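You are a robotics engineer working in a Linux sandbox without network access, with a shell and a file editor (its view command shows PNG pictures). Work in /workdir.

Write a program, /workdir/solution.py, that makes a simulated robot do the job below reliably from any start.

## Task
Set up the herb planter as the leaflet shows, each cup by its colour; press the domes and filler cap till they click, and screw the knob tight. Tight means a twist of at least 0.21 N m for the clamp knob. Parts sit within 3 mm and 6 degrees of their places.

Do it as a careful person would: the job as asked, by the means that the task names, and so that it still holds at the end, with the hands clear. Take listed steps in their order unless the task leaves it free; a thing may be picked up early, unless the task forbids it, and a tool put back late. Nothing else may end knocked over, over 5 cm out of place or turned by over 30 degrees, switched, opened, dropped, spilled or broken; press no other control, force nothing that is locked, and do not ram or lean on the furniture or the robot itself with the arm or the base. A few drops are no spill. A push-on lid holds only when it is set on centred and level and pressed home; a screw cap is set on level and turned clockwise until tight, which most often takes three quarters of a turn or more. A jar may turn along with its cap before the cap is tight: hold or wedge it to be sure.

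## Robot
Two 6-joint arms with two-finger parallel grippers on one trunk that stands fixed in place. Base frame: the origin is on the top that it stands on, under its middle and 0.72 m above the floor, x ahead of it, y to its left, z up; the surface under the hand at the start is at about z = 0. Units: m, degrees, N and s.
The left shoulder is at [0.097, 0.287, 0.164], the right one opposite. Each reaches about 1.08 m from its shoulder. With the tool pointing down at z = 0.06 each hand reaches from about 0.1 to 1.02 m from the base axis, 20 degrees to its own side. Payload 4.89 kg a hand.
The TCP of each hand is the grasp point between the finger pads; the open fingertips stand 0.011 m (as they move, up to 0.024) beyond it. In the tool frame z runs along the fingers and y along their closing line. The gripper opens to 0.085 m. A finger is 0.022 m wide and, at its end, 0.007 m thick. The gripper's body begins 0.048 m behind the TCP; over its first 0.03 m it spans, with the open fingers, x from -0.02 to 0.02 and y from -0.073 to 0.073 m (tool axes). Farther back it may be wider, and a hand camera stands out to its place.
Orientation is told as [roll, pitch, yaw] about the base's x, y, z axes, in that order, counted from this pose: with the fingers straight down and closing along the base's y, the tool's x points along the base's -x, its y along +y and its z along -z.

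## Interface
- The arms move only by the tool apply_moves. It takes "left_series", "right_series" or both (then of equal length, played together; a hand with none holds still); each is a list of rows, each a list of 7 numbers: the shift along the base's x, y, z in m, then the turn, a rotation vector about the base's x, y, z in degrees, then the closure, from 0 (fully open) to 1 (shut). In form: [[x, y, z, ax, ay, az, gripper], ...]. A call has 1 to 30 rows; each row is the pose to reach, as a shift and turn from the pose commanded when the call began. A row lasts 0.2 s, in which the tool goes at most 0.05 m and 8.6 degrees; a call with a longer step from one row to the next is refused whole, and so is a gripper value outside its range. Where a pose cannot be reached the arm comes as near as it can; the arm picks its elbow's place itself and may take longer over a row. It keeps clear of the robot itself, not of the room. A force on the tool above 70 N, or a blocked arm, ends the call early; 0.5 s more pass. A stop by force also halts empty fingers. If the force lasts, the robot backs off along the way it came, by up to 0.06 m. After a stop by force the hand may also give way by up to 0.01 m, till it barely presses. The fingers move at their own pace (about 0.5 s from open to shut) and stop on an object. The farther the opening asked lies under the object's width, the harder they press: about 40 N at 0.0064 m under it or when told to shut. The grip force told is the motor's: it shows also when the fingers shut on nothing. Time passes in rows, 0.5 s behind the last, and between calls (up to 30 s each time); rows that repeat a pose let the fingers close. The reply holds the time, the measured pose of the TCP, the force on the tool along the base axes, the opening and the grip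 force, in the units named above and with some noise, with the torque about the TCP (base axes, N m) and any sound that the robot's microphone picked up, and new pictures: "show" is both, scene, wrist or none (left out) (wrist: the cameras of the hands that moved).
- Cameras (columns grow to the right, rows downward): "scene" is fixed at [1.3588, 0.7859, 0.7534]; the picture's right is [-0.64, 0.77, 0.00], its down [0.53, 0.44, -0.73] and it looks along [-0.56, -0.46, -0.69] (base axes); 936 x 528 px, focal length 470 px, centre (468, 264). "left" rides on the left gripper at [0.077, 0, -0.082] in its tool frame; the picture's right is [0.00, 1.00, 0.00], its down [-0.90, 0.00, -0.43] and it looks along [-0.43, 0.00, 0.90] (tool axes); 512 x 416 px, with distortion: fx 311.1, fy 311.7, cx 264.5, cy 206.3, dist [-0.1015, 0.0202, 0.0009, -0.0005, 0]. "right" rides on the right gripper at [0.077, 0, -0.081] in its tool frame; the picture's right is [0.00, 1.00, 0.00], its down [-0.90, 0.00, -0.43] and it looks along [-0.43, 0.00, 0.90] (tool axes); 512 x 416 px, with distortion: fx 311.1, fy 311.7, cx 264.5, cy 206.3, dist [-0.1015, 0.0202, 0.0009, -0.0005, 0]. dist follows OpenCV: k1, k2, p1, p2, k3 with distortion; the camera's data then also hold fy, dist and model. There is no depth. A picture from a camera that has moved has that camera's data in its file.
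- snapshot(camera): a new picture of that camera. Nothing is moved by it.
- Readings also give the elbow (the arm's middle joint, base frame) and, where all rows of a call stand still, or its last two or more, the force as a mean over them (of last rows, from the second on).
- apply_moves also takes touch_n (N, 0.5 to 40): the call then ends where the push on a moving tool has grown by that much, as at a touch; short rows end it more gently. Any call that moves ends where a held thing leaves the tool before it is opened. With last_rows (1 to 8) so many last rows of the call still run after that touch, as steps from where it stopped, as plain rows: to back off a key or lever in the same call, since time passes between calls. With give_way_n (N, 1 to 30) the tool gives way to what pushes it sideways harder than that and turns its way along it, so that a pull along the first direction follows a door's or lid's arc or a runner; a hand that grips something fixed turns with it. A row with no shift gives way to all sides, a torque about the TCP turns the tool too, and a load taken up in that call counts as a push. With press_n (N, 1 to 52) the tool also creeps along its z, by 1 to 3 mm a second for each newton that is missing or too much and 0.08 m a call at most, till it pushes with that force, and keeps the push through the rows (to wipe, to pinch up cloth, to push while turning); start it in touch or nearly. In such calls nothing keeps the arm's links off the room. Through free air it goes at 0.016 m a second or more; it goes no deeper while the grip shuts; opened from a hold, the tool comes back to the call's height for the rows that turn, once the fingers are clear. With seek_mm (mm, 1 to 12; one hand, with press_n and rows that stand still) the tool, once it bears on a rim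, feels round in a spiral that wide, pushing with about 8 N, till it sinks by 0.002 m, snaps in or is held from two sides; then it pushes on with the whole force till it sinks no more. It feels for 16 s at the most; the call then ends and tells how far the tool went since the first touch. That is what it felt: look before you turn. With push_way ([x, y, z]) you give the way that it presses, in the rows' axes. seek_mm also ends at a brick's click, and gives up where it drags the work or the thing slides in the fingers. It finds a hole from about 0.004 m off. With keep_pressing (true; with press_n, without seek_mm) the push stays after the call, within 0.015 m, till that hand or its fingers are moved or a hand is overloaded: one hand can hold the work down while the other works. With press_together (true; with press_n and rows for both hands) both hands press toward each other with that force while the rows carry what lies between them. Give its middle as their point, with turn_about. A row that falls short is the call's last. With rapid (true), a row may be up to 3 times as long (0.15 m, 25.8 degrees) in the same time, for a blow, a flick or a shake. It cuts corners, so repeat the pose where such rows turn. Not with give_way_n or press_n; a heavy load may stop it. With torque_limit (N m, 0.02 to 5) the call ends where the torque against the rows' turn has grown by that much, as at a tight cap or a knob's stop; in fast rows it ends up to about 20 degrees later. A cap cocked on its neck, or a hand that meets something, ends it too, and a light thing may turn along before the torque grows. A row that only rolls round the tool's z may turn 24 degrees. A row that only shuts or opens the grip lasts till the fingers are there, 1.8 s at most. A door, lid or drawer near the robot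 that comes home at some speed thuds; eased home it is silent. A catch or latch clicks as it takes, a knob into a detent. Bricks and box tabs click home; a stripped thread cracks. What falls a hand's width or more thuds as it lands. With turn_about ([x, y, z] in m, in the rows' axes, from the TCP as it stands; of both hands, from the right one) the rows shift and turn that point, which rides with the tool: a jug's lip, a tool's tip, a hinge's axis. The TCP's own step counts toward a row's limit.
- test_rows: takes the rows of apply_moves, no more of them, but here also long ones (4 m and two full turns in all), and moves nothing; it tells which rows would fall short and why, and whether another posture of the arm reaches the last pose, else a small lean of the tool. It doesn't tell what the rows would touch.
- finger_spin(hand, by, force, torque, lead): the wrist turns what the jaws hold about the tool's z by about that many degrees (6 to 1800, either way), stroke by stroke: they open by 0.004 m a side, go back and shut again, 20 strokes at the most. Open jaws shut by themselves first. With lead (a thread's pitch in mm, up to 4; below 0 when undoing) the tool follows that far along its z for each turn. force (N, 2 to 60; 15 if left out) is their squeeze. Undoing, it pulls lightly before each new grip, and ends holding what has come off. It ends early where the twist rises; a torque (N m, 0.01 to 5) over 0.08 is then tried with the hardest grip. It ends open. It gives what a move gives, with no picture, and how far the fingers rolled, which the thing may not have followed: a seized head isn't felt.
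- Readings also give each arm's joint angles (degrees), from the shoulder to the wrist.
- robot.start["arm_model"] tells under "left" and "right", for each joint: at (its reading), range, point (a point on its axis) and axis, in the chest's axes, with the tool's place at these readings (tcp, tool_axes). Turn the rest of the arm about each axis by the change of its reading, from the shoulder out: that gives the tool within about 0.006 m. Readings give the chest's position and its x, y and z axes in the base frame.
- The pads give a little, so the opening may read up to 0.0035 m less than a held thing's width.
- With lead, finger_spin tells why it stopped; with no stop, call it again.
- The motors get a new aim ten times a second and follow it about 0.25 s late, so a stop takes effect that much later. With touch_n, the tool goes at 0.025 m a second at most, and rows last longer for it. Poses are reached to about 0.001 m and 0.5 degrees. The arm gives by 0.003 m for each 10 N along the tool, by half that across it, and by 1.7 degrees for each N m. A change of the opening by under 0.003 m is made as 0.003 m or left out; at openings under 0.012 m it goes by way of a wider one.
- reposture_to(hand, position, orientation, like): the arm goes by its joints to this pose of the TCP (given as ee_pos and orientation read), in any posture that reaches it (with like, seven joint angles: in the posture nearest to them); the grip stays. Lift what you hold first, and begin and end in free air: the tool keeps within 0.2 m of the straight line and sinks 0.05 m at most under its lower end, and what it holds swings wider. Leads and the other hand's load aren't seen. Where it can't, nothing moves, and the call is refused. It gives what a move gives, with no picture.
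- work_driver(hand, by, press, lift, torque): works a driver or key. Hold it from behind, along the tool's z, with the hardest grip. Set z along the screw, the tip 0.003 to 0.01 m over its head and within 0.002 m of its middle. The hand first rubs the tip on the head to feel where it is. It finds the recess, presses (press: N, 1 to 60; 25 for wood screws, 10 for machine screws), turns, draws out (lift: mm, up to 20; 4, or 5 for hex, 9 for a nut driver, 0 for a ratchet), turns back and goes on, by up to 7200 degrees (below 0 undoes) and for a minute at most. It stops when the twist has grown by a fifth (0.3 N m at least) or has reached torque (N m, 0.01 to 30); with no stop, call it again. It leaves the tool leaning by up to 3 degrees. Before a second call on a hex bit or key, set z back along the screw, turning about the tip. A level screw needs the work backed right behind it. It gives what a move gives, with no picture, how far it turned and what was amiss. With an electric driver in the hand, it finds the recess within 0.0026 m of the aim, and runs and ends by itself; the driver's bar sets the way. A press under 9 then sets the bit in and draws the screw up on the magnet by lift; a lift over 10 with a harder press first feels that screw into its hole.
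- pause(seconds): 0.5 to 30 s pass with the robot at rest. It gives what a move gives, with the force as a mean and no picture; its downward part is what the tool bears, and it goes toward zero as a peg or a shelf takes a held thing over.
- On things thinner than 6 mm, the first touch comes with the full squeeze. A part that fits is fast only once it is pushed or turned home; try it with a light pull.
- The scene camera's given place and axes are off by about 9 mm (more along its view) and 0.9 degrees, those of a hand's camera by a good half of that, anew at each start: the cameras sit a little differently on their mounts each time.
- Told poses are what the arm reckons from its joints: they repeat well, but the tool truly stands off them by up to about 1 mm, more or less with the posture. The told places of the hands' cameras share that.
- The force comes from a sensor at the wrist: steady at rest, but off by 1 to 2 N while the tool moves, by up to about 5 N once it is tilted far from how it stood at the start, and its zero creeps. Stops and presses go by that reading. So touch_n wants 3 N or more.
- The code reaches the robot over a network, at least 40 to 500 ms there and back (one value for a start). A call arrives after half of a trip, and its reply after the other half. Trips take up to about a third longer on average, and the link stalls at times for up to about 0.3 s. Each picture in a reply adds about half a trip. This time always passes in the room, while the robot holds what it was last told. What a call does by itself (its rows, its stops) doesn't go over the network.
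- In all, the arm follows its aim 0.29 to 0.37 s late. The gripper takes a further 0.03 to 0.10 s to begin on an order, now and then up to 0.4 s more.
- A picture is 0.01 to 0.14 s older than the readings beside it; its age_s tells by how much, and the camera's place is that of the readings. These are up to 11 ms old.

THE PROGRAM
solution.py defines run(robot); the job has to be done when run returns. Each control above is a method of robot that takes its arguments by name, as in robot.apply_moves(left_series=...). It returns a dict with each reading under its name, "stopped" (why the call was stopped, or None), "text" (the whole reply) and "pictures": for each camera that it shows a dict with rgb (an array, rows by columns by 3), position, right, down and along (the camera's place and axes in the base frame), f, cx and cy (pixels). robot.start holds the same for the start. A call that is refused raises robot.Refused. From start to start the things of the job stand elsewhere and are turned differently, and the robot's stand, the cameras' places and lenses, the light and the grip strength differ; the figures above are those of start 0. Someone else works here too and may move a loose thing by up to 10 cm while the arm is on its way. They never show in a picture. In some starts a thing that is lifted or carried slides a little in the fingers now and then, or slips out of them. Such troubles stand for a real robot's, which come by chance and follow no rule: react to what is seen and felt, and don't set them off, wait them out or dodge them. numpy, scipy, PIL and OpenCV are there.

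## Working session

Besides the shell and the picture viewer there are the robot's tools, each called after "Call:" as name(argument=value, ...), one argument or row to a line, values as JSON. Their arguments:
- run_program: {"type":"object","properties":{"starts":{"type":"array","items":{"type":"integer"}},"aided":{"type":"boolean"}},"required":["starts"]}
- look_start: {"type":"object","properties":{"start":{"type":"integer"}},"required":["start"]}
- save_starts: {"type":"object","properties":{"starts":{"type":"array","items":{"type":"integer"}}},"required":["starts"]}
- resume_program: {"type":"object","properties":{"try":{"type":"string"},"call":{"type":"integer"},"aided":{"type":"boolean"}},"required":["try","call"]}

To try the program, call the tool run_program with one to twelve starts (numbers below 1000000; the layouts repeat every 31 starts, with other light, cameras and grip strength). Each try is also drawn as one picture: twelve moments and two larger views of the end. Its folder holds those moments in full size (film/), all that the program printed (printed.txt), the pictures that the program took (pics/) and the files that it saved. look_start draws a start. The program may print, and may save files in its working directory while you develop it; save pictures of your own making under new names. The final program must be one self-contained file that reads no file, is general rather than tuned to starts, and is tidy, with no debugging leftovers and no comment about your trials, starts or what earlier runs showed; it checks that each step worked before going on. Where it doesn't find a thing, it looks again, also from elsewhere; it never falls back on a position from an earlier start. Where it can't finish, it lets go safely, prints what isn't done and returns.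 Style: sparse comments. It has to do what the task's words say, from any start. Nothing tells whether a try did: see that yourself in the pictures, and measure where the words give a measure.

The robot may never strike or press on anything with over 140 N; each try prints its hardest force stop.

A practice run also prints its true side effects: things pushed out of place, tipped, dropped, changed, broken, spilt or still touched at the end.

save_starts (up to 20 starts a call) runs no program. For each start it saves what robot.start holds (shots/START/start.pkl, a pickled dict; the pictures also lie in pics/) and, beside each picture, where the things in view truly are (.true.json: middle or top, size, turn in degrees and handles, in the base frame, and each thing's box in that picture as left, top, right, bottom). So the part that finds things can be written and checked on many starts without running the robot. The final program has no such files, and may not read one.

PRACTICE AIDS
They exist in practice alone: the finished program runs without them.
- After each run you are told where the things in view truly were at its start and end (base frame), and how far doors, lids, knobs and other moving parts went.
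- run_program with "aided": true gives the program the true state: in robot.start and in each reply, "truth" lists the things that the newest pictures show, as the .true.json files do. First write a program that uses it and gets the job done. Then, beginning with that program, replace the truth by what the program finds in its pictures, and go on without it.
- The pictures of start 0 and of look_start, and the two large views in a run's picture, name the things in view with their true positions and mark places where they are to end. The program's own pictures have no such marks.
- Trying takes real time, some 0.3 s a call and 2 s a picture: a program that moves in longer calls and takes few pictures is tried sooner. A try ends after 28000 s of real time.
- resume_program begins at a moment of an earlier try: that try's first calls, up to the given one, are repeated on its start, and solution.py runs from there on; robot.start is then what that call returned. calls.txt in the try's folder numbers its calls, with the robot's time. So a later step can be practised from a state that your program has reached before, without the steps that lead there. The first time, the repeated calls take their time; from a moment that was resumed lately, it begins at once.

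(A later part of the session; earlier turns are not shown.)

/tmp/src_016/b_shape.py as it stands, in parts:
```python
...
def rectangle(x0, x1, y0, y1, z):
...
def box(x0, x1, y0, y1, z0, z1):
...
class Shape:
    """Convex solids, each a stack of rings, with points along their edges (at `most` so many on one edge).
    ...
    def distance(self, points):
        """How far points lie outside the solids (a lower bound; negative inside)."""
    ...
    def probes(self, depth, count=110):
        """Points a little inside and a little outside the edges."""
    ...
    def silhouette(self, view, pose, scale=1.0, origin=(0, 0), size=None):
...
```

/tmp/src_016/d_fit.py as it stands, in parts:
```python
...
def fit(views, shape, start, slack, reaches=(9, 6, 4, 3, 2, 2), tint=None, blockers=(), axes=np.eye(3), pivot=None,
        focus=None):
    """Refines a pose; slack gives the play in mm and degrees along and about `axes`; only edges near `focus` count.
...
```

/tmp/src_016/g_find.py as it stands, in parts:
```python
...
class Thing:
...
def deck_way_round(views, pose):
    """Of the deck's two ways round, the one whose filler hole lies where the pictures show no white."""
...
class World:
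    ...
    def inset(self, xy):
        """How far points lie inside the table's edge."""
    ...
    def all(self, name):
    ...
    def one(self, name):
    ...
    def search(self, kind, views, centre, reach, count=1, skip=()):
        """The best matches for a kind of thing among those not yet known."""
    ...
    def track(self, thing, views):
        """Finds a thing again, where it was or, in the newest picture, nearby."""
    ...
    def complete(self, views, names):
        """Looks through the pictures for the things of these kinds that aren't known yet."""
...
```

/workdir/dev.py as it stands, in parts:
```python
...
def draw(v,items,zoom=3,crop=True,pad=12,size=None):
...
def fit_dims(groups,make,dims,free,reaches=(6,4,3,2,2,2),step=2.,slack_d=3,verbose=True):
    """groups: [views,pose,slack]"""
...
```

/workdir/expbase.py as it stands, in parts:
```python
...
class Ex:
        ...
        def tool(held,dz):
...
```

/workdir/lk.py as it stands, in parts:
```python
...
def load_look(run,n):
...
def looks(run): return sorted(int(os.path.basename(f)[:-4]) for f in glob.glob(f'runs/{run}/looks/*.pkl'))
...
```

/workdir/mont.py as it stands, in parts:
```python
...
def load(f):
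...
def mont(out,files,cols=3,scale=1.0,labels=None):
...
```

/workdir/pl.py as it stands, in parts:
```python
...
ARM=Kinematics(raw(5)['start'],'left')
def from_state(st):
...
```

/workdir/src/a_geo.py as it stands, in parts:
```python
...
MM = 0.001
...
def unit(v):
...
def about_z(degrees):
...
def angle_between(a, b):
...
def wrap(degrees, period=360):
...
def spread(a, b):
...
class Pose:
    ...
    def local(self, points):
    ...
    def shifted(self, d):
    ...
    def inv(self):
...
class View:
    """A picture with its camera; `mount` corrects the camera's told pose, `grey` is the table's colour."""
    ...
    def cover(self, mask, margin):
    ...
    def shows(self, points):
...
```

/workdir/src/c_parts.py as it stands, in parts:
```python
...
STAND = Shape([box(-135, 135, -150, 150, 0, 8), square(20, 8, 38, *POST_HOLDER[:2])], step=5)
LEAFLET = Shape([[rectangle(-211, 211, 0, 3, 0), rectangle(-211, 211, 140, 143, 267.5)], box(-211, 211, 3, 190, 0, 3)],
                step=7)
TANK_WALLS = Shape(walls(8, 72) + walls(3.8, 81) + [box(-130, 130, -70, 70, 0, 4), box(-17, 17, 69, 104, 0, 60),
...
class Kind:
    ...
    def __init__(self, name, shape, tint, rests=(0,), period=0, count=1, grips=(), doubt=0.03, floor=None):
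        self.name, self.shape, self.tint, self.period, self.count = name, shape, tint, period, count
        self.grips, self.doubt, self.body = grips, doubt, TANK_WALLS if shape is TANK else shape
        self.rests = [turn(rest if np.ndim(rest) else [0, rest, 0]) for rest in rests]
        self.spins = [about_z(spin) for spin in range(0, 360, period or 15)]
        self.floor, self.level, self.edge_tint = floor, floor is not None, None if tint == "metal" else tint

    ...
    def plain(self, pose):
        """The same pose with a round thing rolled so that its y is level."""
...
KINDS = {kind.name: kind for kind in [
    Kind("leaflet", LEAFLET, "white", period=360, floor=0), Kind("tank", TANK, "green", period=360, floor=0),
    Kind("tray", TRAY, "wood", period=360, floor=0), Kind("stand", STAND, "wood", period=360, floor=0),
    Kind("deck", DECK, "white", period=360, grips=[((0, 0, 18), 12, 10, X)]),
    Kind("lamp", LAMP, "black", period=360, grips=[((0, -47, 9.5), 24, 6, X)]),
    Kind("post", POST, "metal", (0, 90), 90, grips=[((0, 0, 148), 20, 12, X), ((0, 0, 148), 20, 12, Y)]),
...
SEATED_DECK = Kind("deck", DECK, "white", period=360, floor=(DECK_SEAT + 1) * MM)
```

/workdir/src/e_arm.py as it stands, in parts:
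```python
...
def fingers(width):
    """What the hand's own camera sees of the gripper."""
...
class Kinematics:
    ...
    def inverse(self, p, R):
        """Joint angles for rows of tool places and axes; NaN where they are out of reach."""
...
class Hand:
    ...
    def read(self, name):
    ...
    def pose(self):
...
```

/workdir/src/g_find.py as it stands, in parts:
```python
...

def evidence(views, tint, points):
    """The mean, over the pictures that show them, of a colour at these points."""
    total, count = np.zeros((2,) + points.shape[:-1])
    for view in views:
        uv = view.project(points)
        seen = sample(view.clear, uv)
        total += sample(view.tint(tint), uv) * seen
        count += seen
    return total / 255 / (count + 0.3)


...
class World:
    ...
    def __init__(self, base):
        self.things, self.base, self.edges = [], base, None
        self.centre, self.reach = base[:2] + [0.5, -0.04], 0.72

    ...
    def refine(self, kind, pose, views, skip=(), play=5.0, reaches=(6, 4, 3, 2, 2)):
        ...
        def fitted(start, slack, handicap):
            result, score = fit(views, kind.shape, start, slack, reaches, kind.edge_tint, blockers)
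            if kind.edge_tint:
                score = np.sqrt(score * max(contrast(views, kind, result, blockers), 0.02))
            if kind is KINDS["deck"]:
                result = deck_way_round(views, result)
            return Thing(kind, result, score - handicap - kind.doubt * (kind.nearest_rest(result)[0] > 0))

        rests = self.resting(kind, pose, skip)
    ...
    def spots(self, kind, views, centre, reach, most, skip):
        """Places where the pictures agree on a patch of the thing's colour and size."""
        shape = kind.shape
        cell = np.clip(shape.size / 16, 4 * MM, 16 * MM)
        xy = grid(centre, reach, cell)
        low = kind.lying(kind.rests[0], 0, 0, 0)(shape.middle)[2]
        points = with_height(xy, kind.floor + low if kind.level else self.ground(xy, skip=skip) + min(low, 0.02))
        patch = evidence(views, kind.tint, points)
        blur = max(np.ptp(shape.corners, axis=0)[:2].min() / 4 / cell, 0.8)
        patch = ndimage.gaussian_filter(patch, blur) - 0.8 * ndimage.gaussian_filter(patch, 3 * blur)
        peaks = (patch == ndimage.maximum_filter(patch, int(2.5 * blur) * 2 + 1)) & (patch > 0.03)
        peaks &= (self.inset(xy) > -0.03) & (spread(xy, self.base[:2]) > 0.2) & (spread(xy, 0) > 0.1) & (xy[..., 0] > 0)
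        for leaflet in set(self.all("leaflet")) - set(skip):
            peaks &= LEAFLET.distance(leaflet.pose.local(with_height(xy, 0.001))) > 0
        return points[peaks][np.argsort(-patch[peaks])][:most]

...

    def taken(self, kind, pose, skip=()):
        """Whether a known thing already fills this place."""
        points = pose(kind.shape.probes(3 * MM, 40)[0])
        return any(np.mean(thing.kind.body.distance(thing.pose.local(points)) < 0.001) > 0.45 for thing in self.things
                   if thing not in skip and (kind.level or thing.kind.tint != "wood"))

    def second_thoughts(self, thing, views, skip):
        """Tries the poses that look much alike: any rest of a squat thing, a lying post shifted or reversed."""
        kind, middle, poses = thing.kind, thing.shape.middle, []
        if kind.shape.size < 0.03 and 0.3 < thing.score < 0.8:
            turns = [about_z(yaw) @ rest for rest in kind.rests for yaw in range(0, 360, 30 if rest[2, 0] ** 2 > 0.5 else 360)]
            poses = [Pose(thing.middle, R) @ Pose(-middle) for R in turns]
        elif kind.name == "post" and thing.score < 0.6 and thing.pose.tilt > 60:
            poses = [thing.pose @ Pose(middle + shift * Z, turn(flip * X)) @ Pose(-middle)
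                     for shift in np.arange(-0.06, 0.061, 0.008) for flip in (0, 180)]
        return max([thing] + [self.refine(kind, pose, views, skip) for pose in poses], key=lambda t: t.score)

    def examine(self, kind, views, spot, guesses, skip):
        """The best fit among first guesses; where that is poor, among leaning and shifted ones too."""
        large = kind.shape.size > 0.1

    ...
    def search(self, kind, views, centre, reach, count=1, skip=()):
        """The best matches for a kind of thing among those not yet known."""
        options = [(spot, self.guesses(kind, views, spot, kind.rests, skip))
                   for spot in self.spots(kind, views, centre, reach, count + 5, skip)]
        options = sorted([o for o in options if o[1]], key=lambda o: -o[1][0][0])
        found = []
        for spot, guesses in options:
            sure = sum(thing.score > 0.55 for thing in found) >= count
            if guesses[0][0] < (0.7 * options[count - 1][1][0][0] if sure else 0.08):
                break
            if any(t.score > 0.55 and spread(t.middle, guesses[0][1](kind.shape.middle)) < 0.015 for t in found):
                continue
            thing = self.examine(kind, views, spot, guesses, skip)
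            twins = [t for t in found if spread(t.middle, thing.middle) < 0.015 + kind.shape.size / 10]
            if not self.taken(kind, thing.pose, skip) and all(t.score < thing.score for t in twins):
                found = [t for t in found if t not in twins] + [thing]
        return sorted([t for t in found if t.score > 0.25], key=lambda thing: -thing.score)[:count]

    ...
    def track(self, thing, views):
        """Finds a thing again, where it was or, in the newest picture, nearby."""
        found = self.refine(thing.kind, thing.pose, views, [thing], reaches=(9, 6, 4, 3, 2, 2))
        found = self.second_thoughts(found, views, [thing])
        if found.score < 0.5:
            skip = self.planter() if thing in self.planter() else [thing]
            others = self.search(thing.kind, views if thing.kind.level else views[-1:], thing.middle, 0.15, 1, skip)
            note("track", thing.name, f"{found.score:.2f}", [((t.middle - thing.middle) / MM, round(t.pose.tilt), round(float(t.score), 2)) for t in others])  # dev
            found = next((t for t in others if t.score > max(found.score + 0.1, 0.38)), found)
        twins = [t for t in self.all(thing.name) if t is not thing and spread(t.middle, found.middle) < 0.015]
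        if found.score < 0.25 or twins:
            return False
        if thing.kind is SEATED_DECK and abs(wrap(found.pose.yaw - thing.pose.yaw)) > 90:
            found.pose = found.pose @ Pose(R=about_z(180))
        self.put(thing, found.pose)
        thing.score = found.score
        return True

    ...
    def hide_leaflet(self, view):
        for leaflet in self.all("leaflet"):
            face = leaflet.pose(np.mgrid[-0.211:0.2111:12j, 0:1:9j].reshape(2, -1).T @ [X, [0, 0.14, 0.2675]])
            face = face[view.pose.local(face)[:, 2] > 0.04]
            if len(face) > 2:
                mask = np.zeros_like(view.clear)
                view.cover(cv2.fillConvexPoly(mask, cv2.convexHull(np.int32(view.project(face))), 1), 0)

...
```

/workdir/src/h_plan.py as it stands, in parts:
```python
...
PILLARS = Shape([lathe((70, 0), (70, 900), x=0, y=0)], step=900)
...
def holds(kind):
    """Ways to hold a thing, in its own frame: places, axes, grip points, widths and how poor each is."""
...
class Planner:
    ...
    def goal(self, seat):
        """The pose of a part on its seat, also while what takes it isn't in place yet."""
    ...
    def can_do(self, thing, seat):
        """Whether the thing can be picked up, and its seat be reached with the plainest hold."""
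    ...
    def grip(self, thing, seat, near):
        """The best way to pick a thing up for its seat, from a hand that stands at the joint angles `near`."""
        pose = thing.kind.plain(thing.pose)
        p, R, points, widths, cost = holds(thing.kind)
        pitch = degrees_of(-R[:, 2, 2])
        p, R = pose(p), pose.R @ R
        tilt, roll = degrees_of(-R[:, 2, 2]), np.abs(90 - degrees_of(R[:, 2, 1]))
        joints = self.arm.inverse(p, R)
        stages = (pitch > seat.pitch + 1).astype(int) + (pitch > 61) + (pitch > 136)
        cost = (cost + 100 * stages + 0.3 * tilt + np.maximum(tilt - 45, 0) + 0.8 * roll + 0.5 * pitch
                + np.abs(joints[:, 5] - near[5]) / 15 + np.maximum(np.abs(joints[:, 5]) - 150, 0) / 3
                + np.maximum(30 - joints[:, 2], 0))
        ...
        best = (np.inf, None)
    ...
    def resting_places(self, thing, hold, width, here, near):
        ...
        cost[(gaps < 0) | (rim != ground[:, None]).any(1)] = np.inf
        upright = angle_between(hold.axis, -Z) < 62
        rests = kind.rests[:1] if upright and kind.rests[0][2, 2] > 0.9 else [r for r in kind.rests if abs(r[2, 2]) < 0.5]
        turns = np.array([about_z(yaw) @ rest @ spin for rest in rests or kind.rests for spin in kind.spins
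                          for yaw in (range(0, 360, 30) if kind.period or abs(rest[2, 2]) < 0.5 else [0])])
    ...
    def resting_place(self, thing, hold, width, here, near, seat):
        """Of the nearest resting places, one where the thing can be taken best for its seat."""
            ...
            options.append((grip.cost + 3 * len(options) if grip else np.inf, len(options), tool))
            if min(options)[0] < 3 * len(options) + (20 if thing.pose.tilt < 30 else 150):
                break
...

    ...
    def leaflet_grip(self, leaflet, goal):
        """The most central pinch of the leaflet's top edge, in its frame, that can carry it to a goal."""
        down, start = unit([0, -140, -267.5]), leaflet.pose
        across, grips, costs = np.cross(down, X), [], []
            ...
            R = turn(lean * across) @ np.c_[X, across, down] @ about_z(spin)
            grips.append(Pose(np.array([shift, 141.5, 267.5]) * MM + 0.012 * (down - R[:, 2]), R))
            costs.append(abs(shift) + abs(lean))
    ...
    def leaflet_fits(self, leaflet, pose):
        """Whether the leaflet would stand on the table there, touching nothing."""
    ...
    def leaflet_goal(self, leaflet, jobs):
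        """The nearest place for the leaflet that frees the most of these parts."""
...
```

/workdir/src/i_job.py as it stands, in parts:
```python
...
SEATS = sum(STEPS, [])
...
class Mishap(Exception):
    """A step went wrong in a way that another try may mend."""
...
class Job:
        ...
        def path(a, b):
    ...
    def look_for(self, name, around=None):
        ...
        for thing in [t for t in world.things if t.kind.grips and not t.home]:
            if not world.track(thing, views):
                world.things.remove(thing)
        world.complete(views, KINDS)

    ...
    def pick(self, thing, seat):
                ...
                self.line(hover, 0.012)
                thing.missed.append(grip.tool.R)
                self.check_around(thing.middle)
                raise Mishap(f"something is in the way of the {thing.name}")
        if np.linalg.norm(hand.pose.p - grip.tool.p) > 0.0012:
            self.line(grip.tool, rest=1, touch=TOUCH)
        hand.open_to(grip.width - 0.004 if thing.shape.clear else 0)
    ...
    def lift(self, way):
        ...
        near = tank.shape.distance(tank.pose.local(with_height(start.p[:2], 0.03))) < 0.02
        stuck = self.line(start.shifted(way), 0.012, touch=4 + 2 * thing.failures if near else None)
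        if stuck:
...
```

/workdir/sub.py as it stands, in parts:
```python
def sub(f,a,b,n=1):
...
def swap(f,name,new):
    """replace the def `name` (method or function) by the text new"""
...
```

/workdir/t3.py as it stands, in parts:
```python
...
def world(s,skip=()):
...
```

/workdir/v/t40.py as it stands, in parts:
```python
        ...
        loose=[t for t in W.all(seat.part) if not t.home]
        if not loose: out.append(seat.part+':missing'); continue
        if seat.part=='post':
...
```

```bash
cd /workdir && cat > v/t46.py <<'E'
exec(open('sv2.py').read()); exec(open('lk.py').read().split("if __name__")[0].split('\n',1)[1])
np.set_printoptions(precision=3)
def make(d): return Shape([[rectangle(-d['w'], d['w'], 0, 3, 0), rectangle(-d['w'], d['w'], d['y'], d['y']+3, d['z'])], box(-d['w'], d['w'], 3, d['b'], 0, 3)], step=7)
def raw_views(run,lo,hi):
    st=pickle.load(open(f'runs/{run}/state0.pkl','rb')); out=[]
    for f in sorted(glob.glob(f'runs/{run}/looks/*.pkl')):
        n=int(os.path.basename(f)[:-4])
        if lo<=n<=hi:
            d=pickle.load(open(f,'rb')); v=View(d['pic'],Pose(*st['mount']),st['grey']); v.cover(fingers(d['w']).silhouette(v,Pose(d['ee'],d['R'])),4); out.append(v)
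    return from_state(st)[0],out
if __name__=='__main__':
  ims=[]
  for run,hi in (('017_start129',43),('017_start124',40),('017_start132',40),('017_start125',30),('017_start127',30),('017_start130',30)):
    W,vs=raw_views(run,0,hi); t=W.one('leaflet'); vs=[v for v in vs if v.shows(t.pose(LEAFLET.points)).mean()>.2]
    best=None
    for L in (1,1.04,1.08,1.12):
        g=[[vs,t.pose,[10,10,.1,0,0,3]]]
        d=fit_dims(g,make,dict(w=211,y=140*L,z=267.5*L,b=190),['w','y','z','b'],(12,9,6,4,3,2,2),slack_d=10,verbose=False)
        e=fit(vs,make(d),g[0][1],[1,1,.1,0,0,1],(3,2),'white')[1]
        print(run,len(vs),L,{k:round(float(x),1) for k,x in d.items()},round(e,2))
        if not best or e>best[0]: best=(e,d,g[0][1])
    v=max(vs,key=lambda v:v.shows(t.pose(LEAFLET.points)).mean()); ims+=[draw(v,[(make(best[1]),best[2])],zoom=.9,crop=False)]
  mont('v/m.png',ims,3,1,['']*8)
E
python v/t46.py
```

```text
017_start129 9 1 {'w': 210.6, 'y': 148.4, 'z': 265.1, 'b': 192.4} 0.75
017_start129 9 1.04 {'w': 210.6, 'y': 148.4, 'z': 265.1, 'b': 192.4} 0.75
017_start129 9 1.08 {'w': 210.7, 'y': 159.3, 'z': 284.6, 'b': 192.4} 0.66
017_start129 9 1.12 {'w': 210.7, 'y': 163.5, 'z': 292.5, 'b': 192.4} 0.68
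017_start124 10 1 {'w': 210.7, 'y': 146.0, 'z': 266.8, 'b': 190.0} 0.7
017_start124 10 1.04 {'w': 210.7, 'y': 146.0, 'z': 266.8, 'b': 190.0} 0.7
017_start124 10 1.08 {'w': 210.9, 'y': 159.7, 'z': 290.4, 'b': 190.0} 0.61
017_start124 10 1.12 {'w': 211.6, 'y': 164.8, 'z': 296.3, 'b': 190.0} 0.61
017_start132 6 1 {'w': 211.0, 'y': 143.7, 'z': 266.8, 'b': 191.5} 0.79
017_start132 6 1.04 {'w': 211.0, 'y': 143.9, 'z': 266.8, 'b': 191.5} 0.79
017_start132 6 1.08 {'w': 211.0, 'y': 154.4, 'z': 287.2, 'b': 191.5} 0.67
017_start132 6 1.12 {'w': 211.0, 'y': 158.5, 'z': 295.2, 'b': 191.5} 0.68
017_start125 4 1 {'w': 211.3, 'y': 144.3, 'z': 266.0, 'b': 191.3} 0.88
017_start125 4 1.04 {'w': 211.3, 'y': 144.3, 'z': 266.0, 'b': 191.2} 0.88
017_start125 4 1.08 {'w': 211.3, 'y': 155.1, 'z': 285.8, 'b': 191.3} 0.75
017_start125 4 1.12 {'w': 211.3, 'y': 161.3, 'z': 297.2, 'b': 191.3} 0.83
017_start127 7 1 {'w': 211.2, 'y': 146.6, 'z': 266.1, 'b': 191.4} 0.78
017_start127 7 1.04 {'w': 211.2, 'y': 146.6, 'z': 266.1, 'b': 191.4} 0.78
017_start127 7 1.08 {'w': 211.2, 'y': 159.7, 'z': 289.8, 'b': 191.3} 0.69
017_start127 7 1.12 {'w': 211.2, 'y': 163.7, 'z': 297.3, 'b': 191.3} 0.65
017_start130 9 1 {'w': 210.8, 'y': 146.2, 'z': 265.8, 'b': 191.8} 0.82
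017_start130 9 1.04 {'w': 210.8, 'y': 146.2, 'z': 265.8, 'b': 191.7} 0.82
017_start130 9 1.08 {'w': 210.8, 'y': 157.9, 'z': 287.5, 'b': 191.8} 0.75
017_start130 9 1.12 {'w': 210.8, 'y': 163.5, 'z': 297.4, 'b': 191.7} 0.77
```

View /workdir/v/m.png

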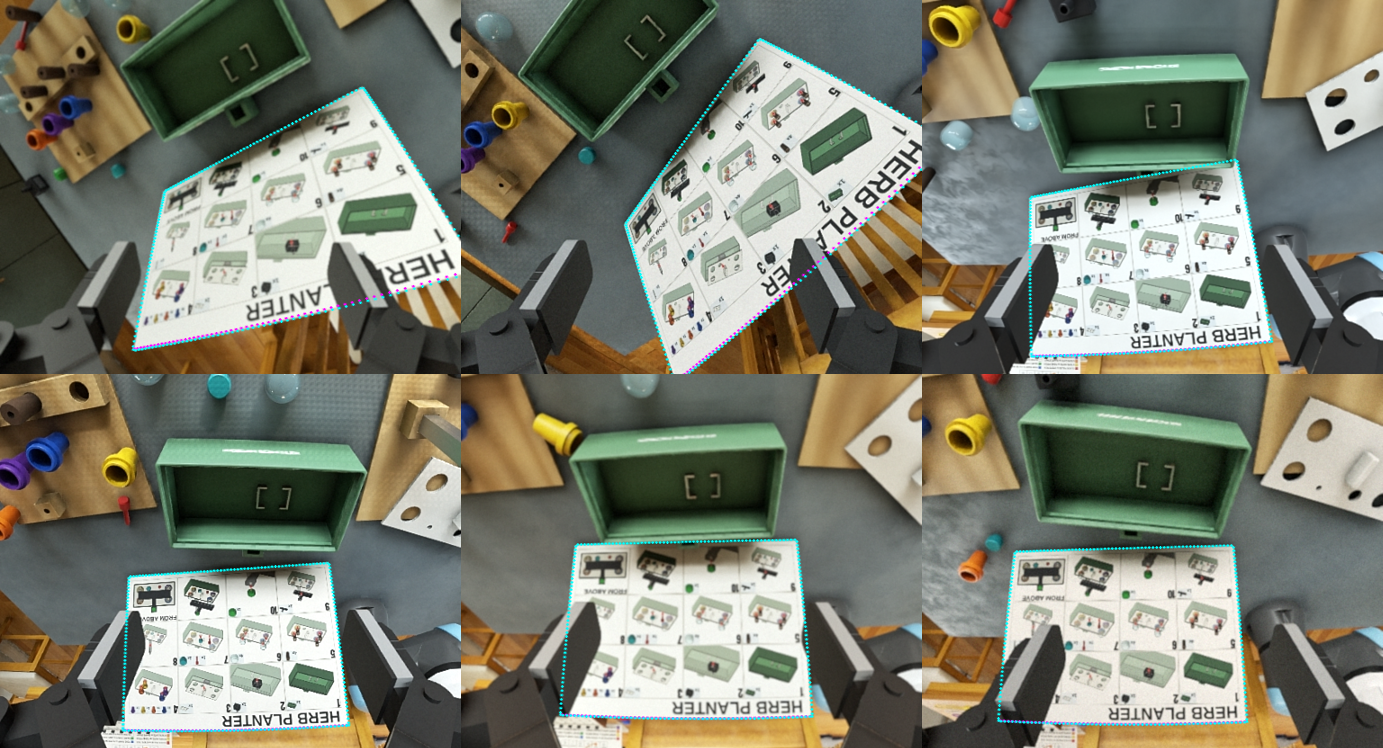

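```bash
cd /workdir && python - <<'E'
from sub import *
sub('c','''LEAFLET = Shape([[rectangle(-211, 211, 0, 3, 0), rectangle(-211, 211, 140, 143, 267.5)], box(-211, 211, 3, 190, 0, 3)],
                step=7)''','''LEAFLET_TOP = np.array([0, 147.5, 266.3]) * MM
LEAFLET = Shape([[rectangle(-211, 211, 0, 3, 0), rectangle(-211, 211, -1.5, 1.5, 0) + LEAFLET_TOP],
                 box(-211, 211, 3, 191, 0, 3)], step=7)''')
sub('g','[X, [0, 0.14, 0.2675]]','[X, LEAFLET_TOP]')
sub('h','unit([0, -140, -267.5])','-unit(LEAFLET_TOP)')
sub('h','np.array([shift, 141.5, 267.5]) * MM + 0.012','LEAFLET_TOP + shift * MM * X + 0.012')
E
python v/t44.py | sed 's/np.float64//g'; grep -h "leaflet\|make_way" runs/017_start124/log.txt runs/017_start132/log.txt | cut -c1-170
```

```text
017_start129 (661, 663) 0.7s [((0.49), (0.68), array([16.1, 27. ]), (7.1)), ((0.49), (0.69), array([16.3, 27. ]), (7.1)), ((0.49), (0.69), array([16.1, 27. ]), (7.1)), ((0.49), (0.68), array([15.9, 27. ]), (7.1))]
017_start129 (675, 677) 0.6s [((0.58), (0.38), array([15.8, 20.6]), (7.3)), ((0.48), (0.5), array([16. , 26.1]), (7.2)), ((0.48), (0.5), array([16. , 26.1]), (7.2)), ((0.48), (0.5), array([16. , 26.1]), (7.2))]
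017_start129 (52, 54) 0.6s [((0.39), (0.73), array([24.4,  0.2]), (-0.7)), ((0.39), (0.73), array([24.3,  0.1]), (-0.7)), ((0.39), (0.73), array([24.3,  0.1]), (-0.7)), ((0.39), (0.73), array([24.3,  0.1]), (-0.7))]
017_start124 (46, 48) 0.5s [((0.49), (0.94), array([-1.1, -3.6]), (0.1)), ((0.49), (0.94), array([-1.2, -3.5]), (0.1)), ((0.49), (0.93), array([-1.1, -3.5]), (0.1)), ((0.49), (0.94), array([-1.1, -3.5]), (0.1))]
33 95s make_way ['pump'] 1 [70.7 70.7  0. ]
37 107s leaflet True [-3.5  1.9 -0. ] 0.10951171040863272 0.5441955796627449
40 117s leaflet grip 0.0032 [-0.3 -1.  -1.6] [ 0.1 -0.5  0.2]
41 121s leaflet carried 0.0029 [-0.1 -0.5 -4.4] [0.1 0.  0.1]
48 132s track leaflet 0.43 [(array([ 2. , -1.6, -0. ]), 0, 0.46)]
48 132s leaflet True [ 3.1  3.  -0. ] 1.9016995758267328 0.4332380911738009
649 1471s leaflet True [ 2.3 -6.2  0. ] -1.7902729727190518 0.545362976904664
653 1484s leaflet grip 0.0029 [-1.1  0.  -0.3] [-0.1 -0.1  0.1]
654 1487s leaflet carried 0.0029 [-0.2  0.2 -3.6] [0.  0.1 0.1]
661 1498s track leaflet 0.40 []
661 1498s leaflet True [-3.1  1.9 -0. ] 0.18736258641190773 0.40205456045010834
92 177s make_way ['orange'] 1 [28.3 28.3 -0. ]
96 191s track leaflet 0.41 [(array([-4.7,  3.9, -0. ]), 0, 0.41)]
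96 191s leaflet True [-2.7 -2.  -0. ] -1.04061289457794 0.41273724792669686
99 200s leaflet grip 0.0032 [-0.7  2.1  1.1] [-0.3 -0.2  0.1]
100 202s leaflet carried 0.0029 [-0.4  1.6 -2.7] [-0.1  0.1  0. ]
107 211s track leaflet 0.39 [(array([ 1. ,  8.8, -0. ]), 0, 0.43)]
107 211s leaflet True [-0.9  4.5 -0. ] -0.0498815833707269 0.38927706480325075
533 1089s track leaflet 0.49 [(array([ 6. , 12.6,  0. ]), 0, 0.37)]
533 1089s leaflet True [1.7 3.2 0. ] -0.0030413378641611644 0.48613077451825093
537 1102s leaflet grip 0.0032 [-1.   1.1  0.9] [-0.1 -0.4  0. ]
538 1104s leaflet carried 0.0029 [-0.4  0.8 -2.7] [-0.  0. -0.]
545 1114s track leaflet 0.44 []
545 1114s leaflet True [-0.   3.9 -0. ] -1.5328392636471477 0.43525042221565785
```

View /workdir/v/m.png

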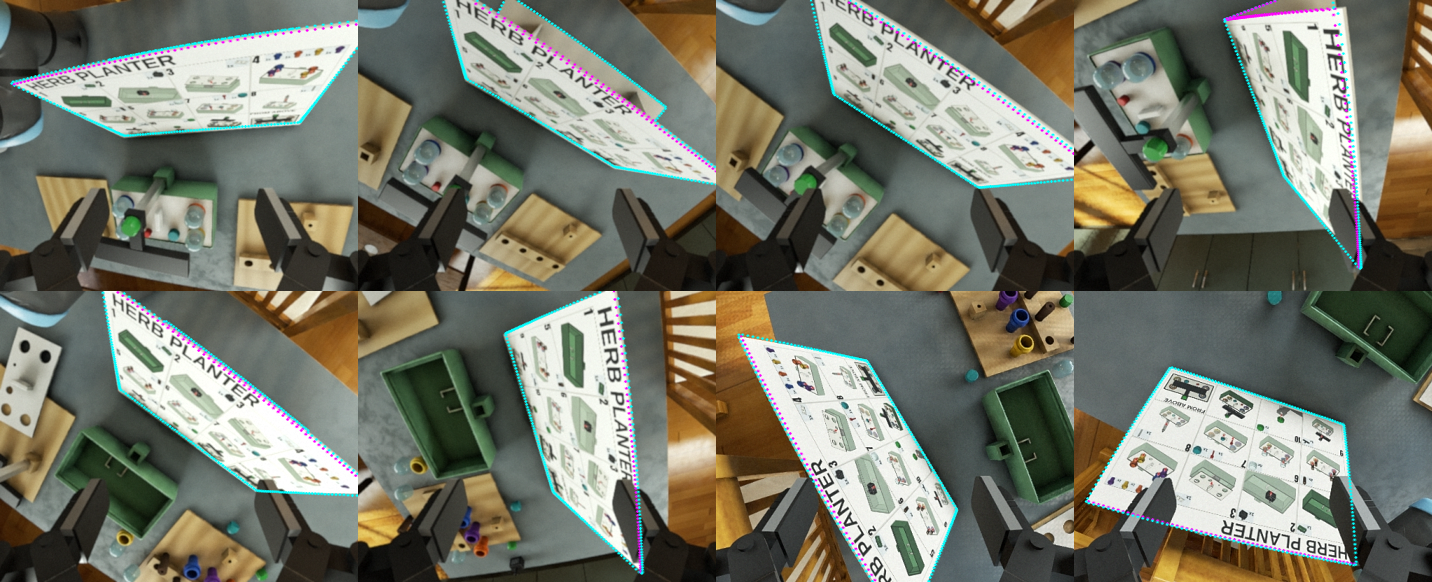

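```bash
cd /workdir && cat > v/t47.py <<'E'
__name__='x'
exec(open('v/t46.py').read())
G=[]
for run,ns in (('017_start129',(661,663,675,677)),('017_start129',(52,54)),('017_start124',(46,48)),('017_start124',(659,661)),('017_start132',(105,107)),('017_start132',(543,545))):
    L=[load_look(run,min(looks(run),key=lambda k:abs(k-n))) for n in ns]; vs=[l[0] for l in L]; t=L[-1][1].one('leaflet')
    p,e=max((fit(vs,LEAFLET,t.pose@Pose([0,dy,0],about_z(yaw)),[20,20,.4,0,0,8],(40,28,20,14,9,6,4,3,2),'white') for dy in (0,.04) for yaw in (0,10,-10)),key=lambda f:f[1])
    g=[[vs,p,[10,10,.1,0,0,3]]]
    d=fit_dims(g,make,dict(w=211,y=148,z=266.3,b=191),['w','y','z','b'],(12,9,6,4,3,2,2),slack_d=10,verbose=False)
    print(run,ns,round(e,2),{k:round(float(x),1) for k,x in d.items()},round(fit(vs,make(d),g[0][1],[1,1,.1,0,0,1],(3,2),'white')[1],2))
E
python v/t47.py
```

```text
017_start129 (661, 663, 675, 677) 0.45 {'w': 211.1, 'y': 152.2, 'z': 263.6, 'b': 196.5} 0.82
017_start129 (52, 54) 0.39 {'w': 211.1, 'y': 152.0, 'z': 264.9, 'b': 193.0} 0.75
017_start124 (46, 48) 0.49 {'w': 211.7, 'y': 150.5, 'z': 264.8, 'b': 191.0} 0.66
017_start124 (659, 661) 0.49 {'w': 211.5, 'y': 151.5, 'z': 263.9, 'b': 191.0} 0.7
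017_start132 (105, 107) 0.58 {'w': 209.8, 'y': 151.8, 'z': 267.3, 'b': 191.0} 0.87
017_start132 (543, 545) 0.53 {'w': 211.9, 'y': 150.4, 'z': 263.8, 'b': 191.0} 0.71
```

```bash
cd /workdir && python - <<'E'
from sub import *
sub('c','[0, 147.5, 266.3]','[0, 153, 264.3]')
sub('c','box(-211, 211, 3, 191, 0, 3)','box(-211, 211, 3, 193, 0, 3)')
E
python v/t44.py | sed 's/np.float64//g' | cut -c1-150
cat > v/t48.py <<'E'
__name__='x'
exec(open('v/t46.py').read())
for s in range(124,136):
    run=f'017_start{s}'; W,vs=raw_views(run,0,30); t=W.one('leaflet'); W.things.remove(t)
    f=W.search(t.kind,vs,W.centre,W.reach)
    print(s,round(t.score,2),[(round(x.score,2),t.pose.local(x.pose.p)*1e3,round(wrap(x.pose.yaw-t.pose.yaw),2)) for x in f])
E
python v/t48.py | sed 's/np.float64//g'
```

```text
017_start129 (661, 663) 0.8s [((0.69), (0.84), array([16.6, 21.8]), (7.2)), ((0.69), (0.84), array([16.5, 21.8]), (7.2)), ((0.69), (0.84), array([16.6
017_start129 (675, 677) 0.7s [((0.7), (0.73), array([16. , 20.9]), (7.2)), ((0.7), (0.73), array([16. , 20.9]), (7.2)), ((0.69), (0.73), array([16. , 
017_start129 (52, 54) 0.6s [((0.73), (0.81), array([24.8, -4.1]), (-0.4)), ((0.73), (0.81), array([24.8, -4.1]), (-0.4)), ((0.73), (0.81), array([24.8
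017_start124 (46, 48) 0.6s [((0.6), (0.94), array([-0.4, -6.3]), (0.1)), ((0.6), (0.94), array([-0.4, -6.3]), (0.1)), ((0.6), (0.94), array([-0.4, -6.
124 0.7 [((0.69), array([-0.442,  0.144, -0.   ]), (-0.06))]
125 0.73 [((0.73), array([ 0.173, -1.658, -0.   ]), (0.5))]
126 0.76 [((0.77), array([ 0.053, -0.331,  0.   ]), (0.41))]
127 0.69 [((0.75), array([-0.168, -1.807,  0.   ]), (0.01))]
128 0.7 [((0.76), array([0.188, 0.054, 0.   ]), (-0.22))]
129 0.69 [((0.7), array([-0.546, -0.292, -0.   ]), (-0.03))]
130 0.74 [((0.78), array([ 0.056, -1.055,  0.   ]), (0.03))]
131 0.87 [((0.85), array([-0.727,  0.057, -0.   ]), (-0.23))]
132 0.73 [((0.76), array([-0.57 ,  0.908,  0.   ]), (-0.23))]
133 0.8 [((0.8), array([0.051, 0.102, 0.   ]), (0.14))]
134 0.72 [((0.74), array([-0.659, -1.332, -0.   ]), (-0.43))]
135 0.64 [((0.6), array([-0.904, -0.911, -0.   ]), (-0.22))]
```

```bash
cd /workdir && cat > v/t49.py <<'E'
exec(open('sv2.py').read()); exec(open('lk.py').read().split("if __name__")[0].split('\n',1)[1])
np.set_printoptions(precision=1)
def note(*a): pass
rng=np.random.default_rng(0)
for run,ns in (('017_start129',(661,663)),('017_start129',(668,670)),('017_start129',(675,677)),('017_start129',(52,54)),('017_start124',(46,48)),('017_start132',(543,545))):
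    L=[load_look(run,min(looks(run),key=lambda k:abs(k-n))) for n in ns]; vs=[l[0] for l in L]; W=L[-1][1]; t=W.one('leaflet'); t0=time.time()
    p,e=max((fit(vs,LEAFLET,t.pose@Pose([0,dy,0],about_z(yaw)),[20,20,.4,0,0,8],(40,28,20,14,9,6,4,3,2),'white') for dy in (0,.04) for yaw in (0,10,-10)),key=lambda f:f[1])
    out=[]
    for k in range(8):
        t.pose=p@Pose([*rng.normal(0,.03,2),0],about_z(rng.normal(0,7)))
        ok=W.track(t,vs); out.append(f'{ok:d} {np.linalg.norm(t.pose.p-p.p)*1e3:.0f}mm {t.score:.2f}')
    print(run,ns,round(e,2),out,f'{time.time()-t0:.0f}s')
E
python v/t49.py
```

```text
017_start129 (661, 663) 0.69 ['1 0mm 0.76', '1 48mm 0.46', '1 0mm 0.76', '1 0mm 0.76', '1 0mm 0.76', '1 0mm 0.76', '1 90mm 0.46', '1 0mm 0.76'] 4s
017_start129 (668, 670) 0.7 ['1 0mm 0.72', '1 0mm 0.72', '1 28mm 0.45', '1 0mm 0.72', '0 20mm 0.72', '1 0mm 0.72', '1 0mm 0.71', '1 0mm 0.72'] 6s
017_start129 (675, 677) 0.7 ['1 0mm 0.71', '1 0mm 0.72', '1 32mm 0.39', '1 0mm 0.71', '1 0mm 0.72', '1 12mm 0.46', '1 0mm 0.72', '1 0mm 0.71'] 5s
017_start129 (52, 54) 0.73 ['1 0mm 0.77', '1 0mm 0.77', '1 0mm 0.77', '0 22mm 0.77', '1 0mm 0.77', '1 0mm 0.77', '1 0mm 0.77', '0 23mm 0.77'] 3s
017_start124 (46, 48) 0.6 ['1 0mm 0.75', '1 0mm 0.75', '1 0mm 0.75', '1 0mm 0.75', '1 0mm 0.75', '1 0mm 0.75', '0 31mm 0.75', '1 0mm 0.75'] 3s
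017_start132 (543, 545) 0.64 ['1 0mm 0.72', '0 43mm 0.72', '1 35mm 0.39', '1 0mm 0.72', '1 0mm 0.72', '0 52mm 0.72', '1 0mm 0.72', '1 0mm 0.72'] 8s
```

```bash
cd /workdir && python - <<'E'
from sub import *
# spots
sub('g','''        peaks = (patch == ndimage.maximum_filter(patch, int(2.5 * blur) * 2 + 1)) & (patch > 0.03)
        peaks &= (self.inset(xy) > -0.03) & (spread(xy, self.base[:2]) > 0.2) & (spread(xy, 0) > 0.1) & (xy[..., 0] > 0)
''','''        peaks = (patch == ndimage.maximum_filter(patch, int(2.5 * blur) * 2 + 1)) & (patch > 0.03)
        patch *= np.interp(self.inset(xy), [-0.16, -0.15, -0.02], [0, 0.5, 1])
        peaks &= (patch > 0) & (spread(xy, self.base[:2]) > 0.2) & (spread(xy, 0) > 0.1) & (xy[..., 0] > 0)
''')
# phantoms
sub('g','''        self.things, self.base, self.edges = [], base, None
''','''        self.things, self.mirages, self.base, self.edges = [], [], base, None
''')
sub('g','''            if kind is KINDS["deck"]:
                result = deck_way_round(views, result)
''','''            if kind is KINDS["deck"]:
                result = deck_way_round(views, result)
            handicap += 0.2 * sum(t.kind is kind and spread(t.middle, middle) < 0.015 for t in self.mirages)
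''')
swap('g','taken','''
    def taken(self, kind, pose, skip=()):
        """Whether a known thing already fills this place."""
        points, others = pose(kind.shape.probes(3 * MM, 40)[0]), [t for t in self.things if t not in skip]
        return any(overlaps(Thing(kind, pose), thing) for thing in others) or any(
            np.mean(thing.kind.body.distance(thing.pose.local(points)) < 0.001) > 0.45
            for thing in others if kind.level or thing.kind.tint != "wood")
''')
sub('g','''def evidence(views, tint, points):''','''def overlaps(a, b):
    """Whether two things of one kind are too near each other to be two."""
    return a.name == b.name and spread(a.middle, b.middle) < max(0.8 * np.ptp(a.shape.corners, axis=0).min(), 0.018)


def evidence(views, tint, points):''')
sub('g','''            twins = [t for t in found if spread(t.middle, thing.middle) < 0.015 + kind.shape.size / 10]
''','''            twins = [t for t in found if overlaps(t, thing)]
''')
sub('g','''            found = next((t for t in others if t.score > max(found.score + 0.1, 0.38)), found)
        twins = [t for t in self.all(thing.name) if t is not thing and spread(t.middle, found.middle) < 0.015]
        if found.score < 0.25 or twins:
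''','''            needed = max(found.score + 0.2, 0.5) if thing.kind.level else max(found.score + 0.1, 0.38)
            found = next((t for t in others if t.score > needed), found)
        if found.score < 0.25 or any(overlaps(found, other) for other in self.things if other is not thing):
''')
sub('g','''        """Tries the poses that look much alike: any rest of a squat thing, a lying post shifted or reversed."""''',
'''        """Tries the poses that look much alike: any rest of a squat thing, a lying post or the leaflet shifted."""''')
sub('g','''                     for shift in np.arange(-0.06, 0.061, 0.008) for flip in (0, 180)]
''','''                     for shift in np.arange(-0.06, 0.061, 0.008) for flip in (0, 180)]
        elif kind.name == "leaflet" and thing.score < 0.55:
            starts = [thing.pose @ Pose(shift * Y, about_z(yaw)) for shift in (0, 0.04, -0.04) for yaw in (0, 10, -10)]
            poses = [fit(views, LEAFLET, start, [20, 20, 0.4, 0, 0, 8], (40, 28, 20, 14, 9), "white")[0]
                     for start in starts]
''')
sub('i','''            if not world.track(thing, views):
                world.things.remove(thing)
        world.complete(views, KINDS)''','''            if not world.track(thing, views) or thing.score < 0.5 and thing.name == name:
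                world.things.remove(thing)
        world.complete(views, KINDS)''')
sub('i','''            thing.missed.append(grip.tool.R)
            raise Mishap(f"the {thing.name} isn't gripped well")''','''            thing.missed.append(grip.tool.R)
            if not hand.holds(0.004) and thing.score < 0.6:
                self.world.mirages.append(Thing(thing.kind, thing.pose))
                thing.score = 0
            raise Mishap(f"the {thing.name} isn't gripped well")''')
sub('i','touch=4 + 2 * thing.failures if near else None','touch=4 if near else None')
# stick
sub('h','''        stages = (pitch > seat.pitch + 1).astype(int) + (pitch > 61) + (pitch > 136)
''','''        stages = (pitch > seat.pitch + 1) * (1 + (pitch > 61 * thing.kind.stands) + (pitch > 136))
''')
sub('c','''        self.spins = [about_z(spin) for spin in range(0, 360, period or 15)]
''','''        self.spins, self.stands = [about_z(spin) for spin in range(0, 360, period or 15)], rests[0] == 0
''')
sub('h','''        upright = angle_between(hold.axis, -Z) < 62
        rests = kind.rests[:1] if upright and kind.rests[0][2, 2] > 0.9 else [r for r in kind.rests if abs(r[2, 2]) < 0.5]
''','''        upright = kind.stands and angle_between(hold.axis, -Z) < 62
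        rests = kind.rests[:1] if upright else [rest for rest in kind.rests if abs(rest[2, 2]) < 0.5]
''')
sub('h','''            if min(options)[0] < 3 * len(options) + (20 if thing.pose.tilt < 30 else 150):''',
'''            if min(options)[0] < 3 * len(options) + (20 if thing.pose.tilt < 30 else 80 + 70 * thing.kind.stands):''')
E
python v/t49.py; cat > v/t50.py <<'E'
import sys; exec(open('pl.py').read())
def note(*a): pass
for s in map(int,sys.argv[1:]):
    W=world(s); P=Planner(W,ARM); out=[]; t0=time.time()
    for seat in SEATS:
        loose=[t for t in W.all(seat.part) if not t.home]
        if not loose: out.append(seat.part+':missing'); continue
        t=min(loose,key=lambda t:spread(t.middle,W.base))
        if seat.part!='knob' and not P.can_do(t,seat):
            L=W.one('leaflet')
            seats={x.part:x for x in SEATS[SEATS.index(seat):][::-1]}
            jobs=[(x,seats[x.name]) for x in W.things if x.name in seats and not x.home]
            g=P.leaflet_goal(L,jobs)
            out.append(f'{seat.part}>{seat.host}: goal {g and L.pose.local(g.p)*1e3}')
            if g: L.pose=g; out.append(P.can_do(t,seat))
        if seat.part=='stick':
            for k in range(3):
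                g=P.grip(t,seat,np.zeros(6))
                out.append(f'stick {g and (g.direct,round(g.cost))}')
                if not g or g.direct: break
                hold=g.tool.inv@t.kind.plain(t.pose); T=P.resting_place(t,hold,g.width,g.tool,ARM.inverse(g.tool.p,g.tool.R)[0],seat)
                if not T: break
                t.pose=T@hold
        t.pose=P.goal(seat); t.home=True
        if t.name=='deck': t.kind=SEATED_DECK
    print(s,out,f'{time.time()-t0:.0f}s',flush=True)
E
(python v/t50.py $(seq 0 15) > v/a.txt 2>&1 &  python v/t50.py $(seq 16 30) > v/b.txt 2>&1; wait); cat v/a.txt v/b.txt
```

```text
017_start129 (661, 663) 0.69 ['1 0mm 0.76', '1 0mm 0.76', '1 0mm 0.76', '1 0mm 0.76', '1 0mm 0.76', '1 0mm 0.76', '1 0mm 0.76', '1 0mm 0.76'] 8s
017_start129 (668, 670) 0.7 ['1 0mm 0.72', '1 0mm 0.72', '1 0mm 0.72', '1 0mm 0.72', '1 0mm 0.72', '1 0mm 0.72', '1 0mm 0.72', '1 0mm 0.72'] 13s
017_start129 (675, 677) 0.7 ['1 0mm 0.72', '1 0mm 0.72', '1 0mm 0.72', '1 0mm 0.72', '1 0mm 0.72', '1 0mm 0.72', '1 0mm 0.72', '1 0mm 0.71'] 11s
017_start129 (52, 54) 0.73 ['1 0mm 0.77', '1 0mm 0.77', '1 0mm 0.77', '1 0mm 0.77', '1 0mm 0.77', '1 0mm 0.77', '1 0mm 0.77', '1 0mm 0.77'] 7s
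017_start124 (46, 48) 0.6 ['1 0mm 0.75', '1 0mm 0.75', '1 0mm 0.75', '1 0mm 0.75', '1 0mm 0.75', '1 0mm 0.75', '1 0mm 0.75', '1 0mm 0.75'] 6s
017_start132 (543, 545) 0.64 ['1 0mm 0.72', '1 0mm 0.72', '1 0mm 0.72', '1 0mm 0.72', '1 0mm 0.72', '1 0mm 0.72', '1 0mm 0.72', '1 0mm 0.72'] 9s
0 ['stick (True, 62)'] 2s
1 ['stick (True, 47)'] 3s
2 ['stick (False, 263)', 'stick (True, 53)'] 3s
3 ['stick (False, 292)', 'stick (True, 53)'] 5s
4 ['stick (True, 56)'] 3s
5 ['stick (True, 60)'] 3s
6 ['pump>tank: goal None', 'stick (True, 54)'] 7s
7 ['stick (True, 53)'] 3s
8 ['orange>deck: goal [28. 28.  0.]', True, 'stick (True, 59)'] 8s
9 ['stick (True, 60)'] 3s
10 ['stick (True, 47)'] 4s
11 ['stick (True, 59)'] 3s
12 ['stick (True, 50)'] 3s
13 ['stick (True, 54)'] 3s
14 ['stick (True, 52)'] 4s
15 ['stick (False, 250)', 'stick (True, 54)'] 3s
16 ['stick (False, 334)', 'stick (True, 76)'] 17s
17 ['stick (True, 53)'] 4s
18 ['stick (True, 55)'] 4s
19 ['stick (False, 303)', 'stick (True, 63)'] 10s
20 ['stick (False, 264)', 'stick (True, 56)'] 4s
21 ['stick (True, 63)'] 3s
22 ['stick (True, 51)'] 3s
23 ['stick (True, 52)'] 3s
24 ['stick (True, 86)'] 4s
25 ['stick (True, 56)'] 3s
26 ['stick (True, 53)'] 3s
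27 ['stick (True, 66)'] 3s
28 ['stick (True, 52)'] 3s
29 ['stick (True, 52)'] 2s
30 ['stick (False, 252)', 'stick (True, 53)'] 17s
```

```bash
cd /workdir && cat > v/t51.py <<'E'
import sys; exec(open('pl.py').read())
def note(*a): pass
def explain(W,P,seat):
    t=W.one(seat.part); L=W.one('leaflet'); start=L.pose
    print('leaflet',start.p*1e3,start.yaw,'tank',W.one('tank').pose.p*1e3,W.one('tank').pose.yaw,'can',P.can_do(t,seat), 'grip',P.grip(t,seat,np.zeros(6)) is not None, t.pose.p*1e3)
    for far in (0.02, 0.05, 0.08, 0.11, 0.14, 0.18):
        for d in (Y, Y + X, Y - X):
            way=far*unit(d); L.pose=start; goal=start@Pose(way+.02*unit(way))
            pts=goal(LEAFLET.points)
            f=P.leaflet_fits(L,goal); g=P.leaflet_grip(L,goal) is not None; L.pose=start@Pose(way)
            print(far,d,'fits',f,'inset %.0f'%(W.inset(goal([0,.09,0]))*1e3),'base %.0f'%(min(s.distance(pts).min() for s in (PILLARS,P.own_base))*1e3),'grip',g,'can',P.can_do(t,seat))
    L.pose=start
if __name__=='__main__':
    W=world(6); explain(W,Planner(W,ARM),SEATS[0])
    W,P=from_state(pickle.load(open('runs/017_start129/state0.pkl','rb'))); explain(W,P,SEATS[0])
E
python v/t51.py; python - <<'E'
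import pickle,glob
for s in (0,5,6,8,20):
    d=pickle.load(open(f'/workdir/shots/{s}/start.pkl','rb')); print(s,d['chest position'] if 'chest position' in d else [k for k in d], d['arm_model']['left']['point'][0])
E
```

```text
leaflet [482. 771.   0.] 134.1978231638506 tank [581. 328.  -0.] 35.47426510089643 can False grip False [581. 675.  16.]
0.02 [0. 1. 0.] fits True inset 99 base 229 grip True can False
0.02 [1. 1. 0.] fits False inset 71 base 241 grip True can False
0.02 [-1.  1.  0.] fits False inset 128 base 241 grip True can False
0.05 [0. 1. 0.] fits True inset 97 base 199 grip True can False
0.05 [1. 1. 0.] fits True inset 49 base 220 grip True can False
0.05 [-1.  1.  0.] fits True inset 148 base 220 grip True can False
0.08 [0. 1. 0.] fits True inset 95 base 169 grip True can False
0.08 [1. 1. 0.] fits True inset 27 base 199 grip True can False
0.08 [-1.  1.  0.] fits False inset 168 base 199 grip True can False
0.11 [0. 1. 0.] fits True inset 94 base 139 grip True can False
0.11 [1. 1. 0.] fits True inset 4 base 177 grip True can False
0.11 [-1.  1.  0.] fits False inset 188 base 177 grip True can False
0.14 [0. 1. 0.] fits True inset 92 base 109 grip True can False
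0.14 [1. 1. 0.] fits False inset -18 base 156 grip True can True
0.14 [-1.  1.  0.] fits False inset 208 base 156 grip True can False
0.18 [0. 1. 0.] fits True inset 90 base 69 grip True can False
0.18 [1. 1. 0.] fits False inset -48 base 128 grip True can True
0.18 [-1.  1.  0.] fits False inset 234 base 128 grip True can False
leaflet [460. 426.   0.] 45.19557564866699 tank [543. 299.   0.] 44.103629191101454 can False grip False [950. 679.  -0.]
0.02 [0. 1. 0.] fits False inset 270 base 4 grip False can False
0.02 [1. 1. 0.] fits True inset 278 base 34 grip False can True
0.02 [-1.  1.  0.] fits False inset 286 base -3 grip False can False
0.05 [0. 1. 0.] fits False inset 241 base -3 grip False can True
0.05 [1. 1. 0.] fits True inset 254 base 45 grip False can True
0.05 [-1.  1.  0.] fits False inset 268 base -3 grip False can False
0.08 [0. 1. 0.] fits False inset 211 base -3 grip False can True
0.08 [1. 1. 0.] fits True inset 229 base 62 grip False can True
0.08 [-1.  1.  0.] fits False inset 250 base -9 grip False can False
0.11 [0. 1. 0.] fits False inset 181 base -8 grip False can True
0.11 [1. 1. 0.] fits True inset 205 base 82 grip False can True
0.11 [-1.  1.  0.] fits False inset 233 base -21 grip False can False
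0.14 [0. 1. 0.] fits False inset 152 base -10 grip False can True
0.14 [1. 1. 0.] fits True inset 181 base 104 grip False can True
0.14 [-1.  1.  0.] fits False inset 215 base -27 grip False can False
0.18 [0. 1. 0.] fits False inset 112 base -10 grip False can True
0.18 [1. 1. 0.] fits True inset 149 base 132 grip False can True
0.18 [-1.  1.  0.] fits False inset 191 base -18 grip False can False
0 [-0.0001, 0.0002, 0.1639] [0.06, 0.42, 0.0]
5 [0.0, -0.0001, 0.1638] [0.06, 0.42, 0.0]
6 [0.0, 0.0001, 0.164] [0.06, 0.42, 0.0]
8 [0.0002, -0.0001, 0.164] [0.06, 0.42, 0.0]
20 [-0.0, -0.0002, 0.1641] [0.06, 0.42, 0.0]
```

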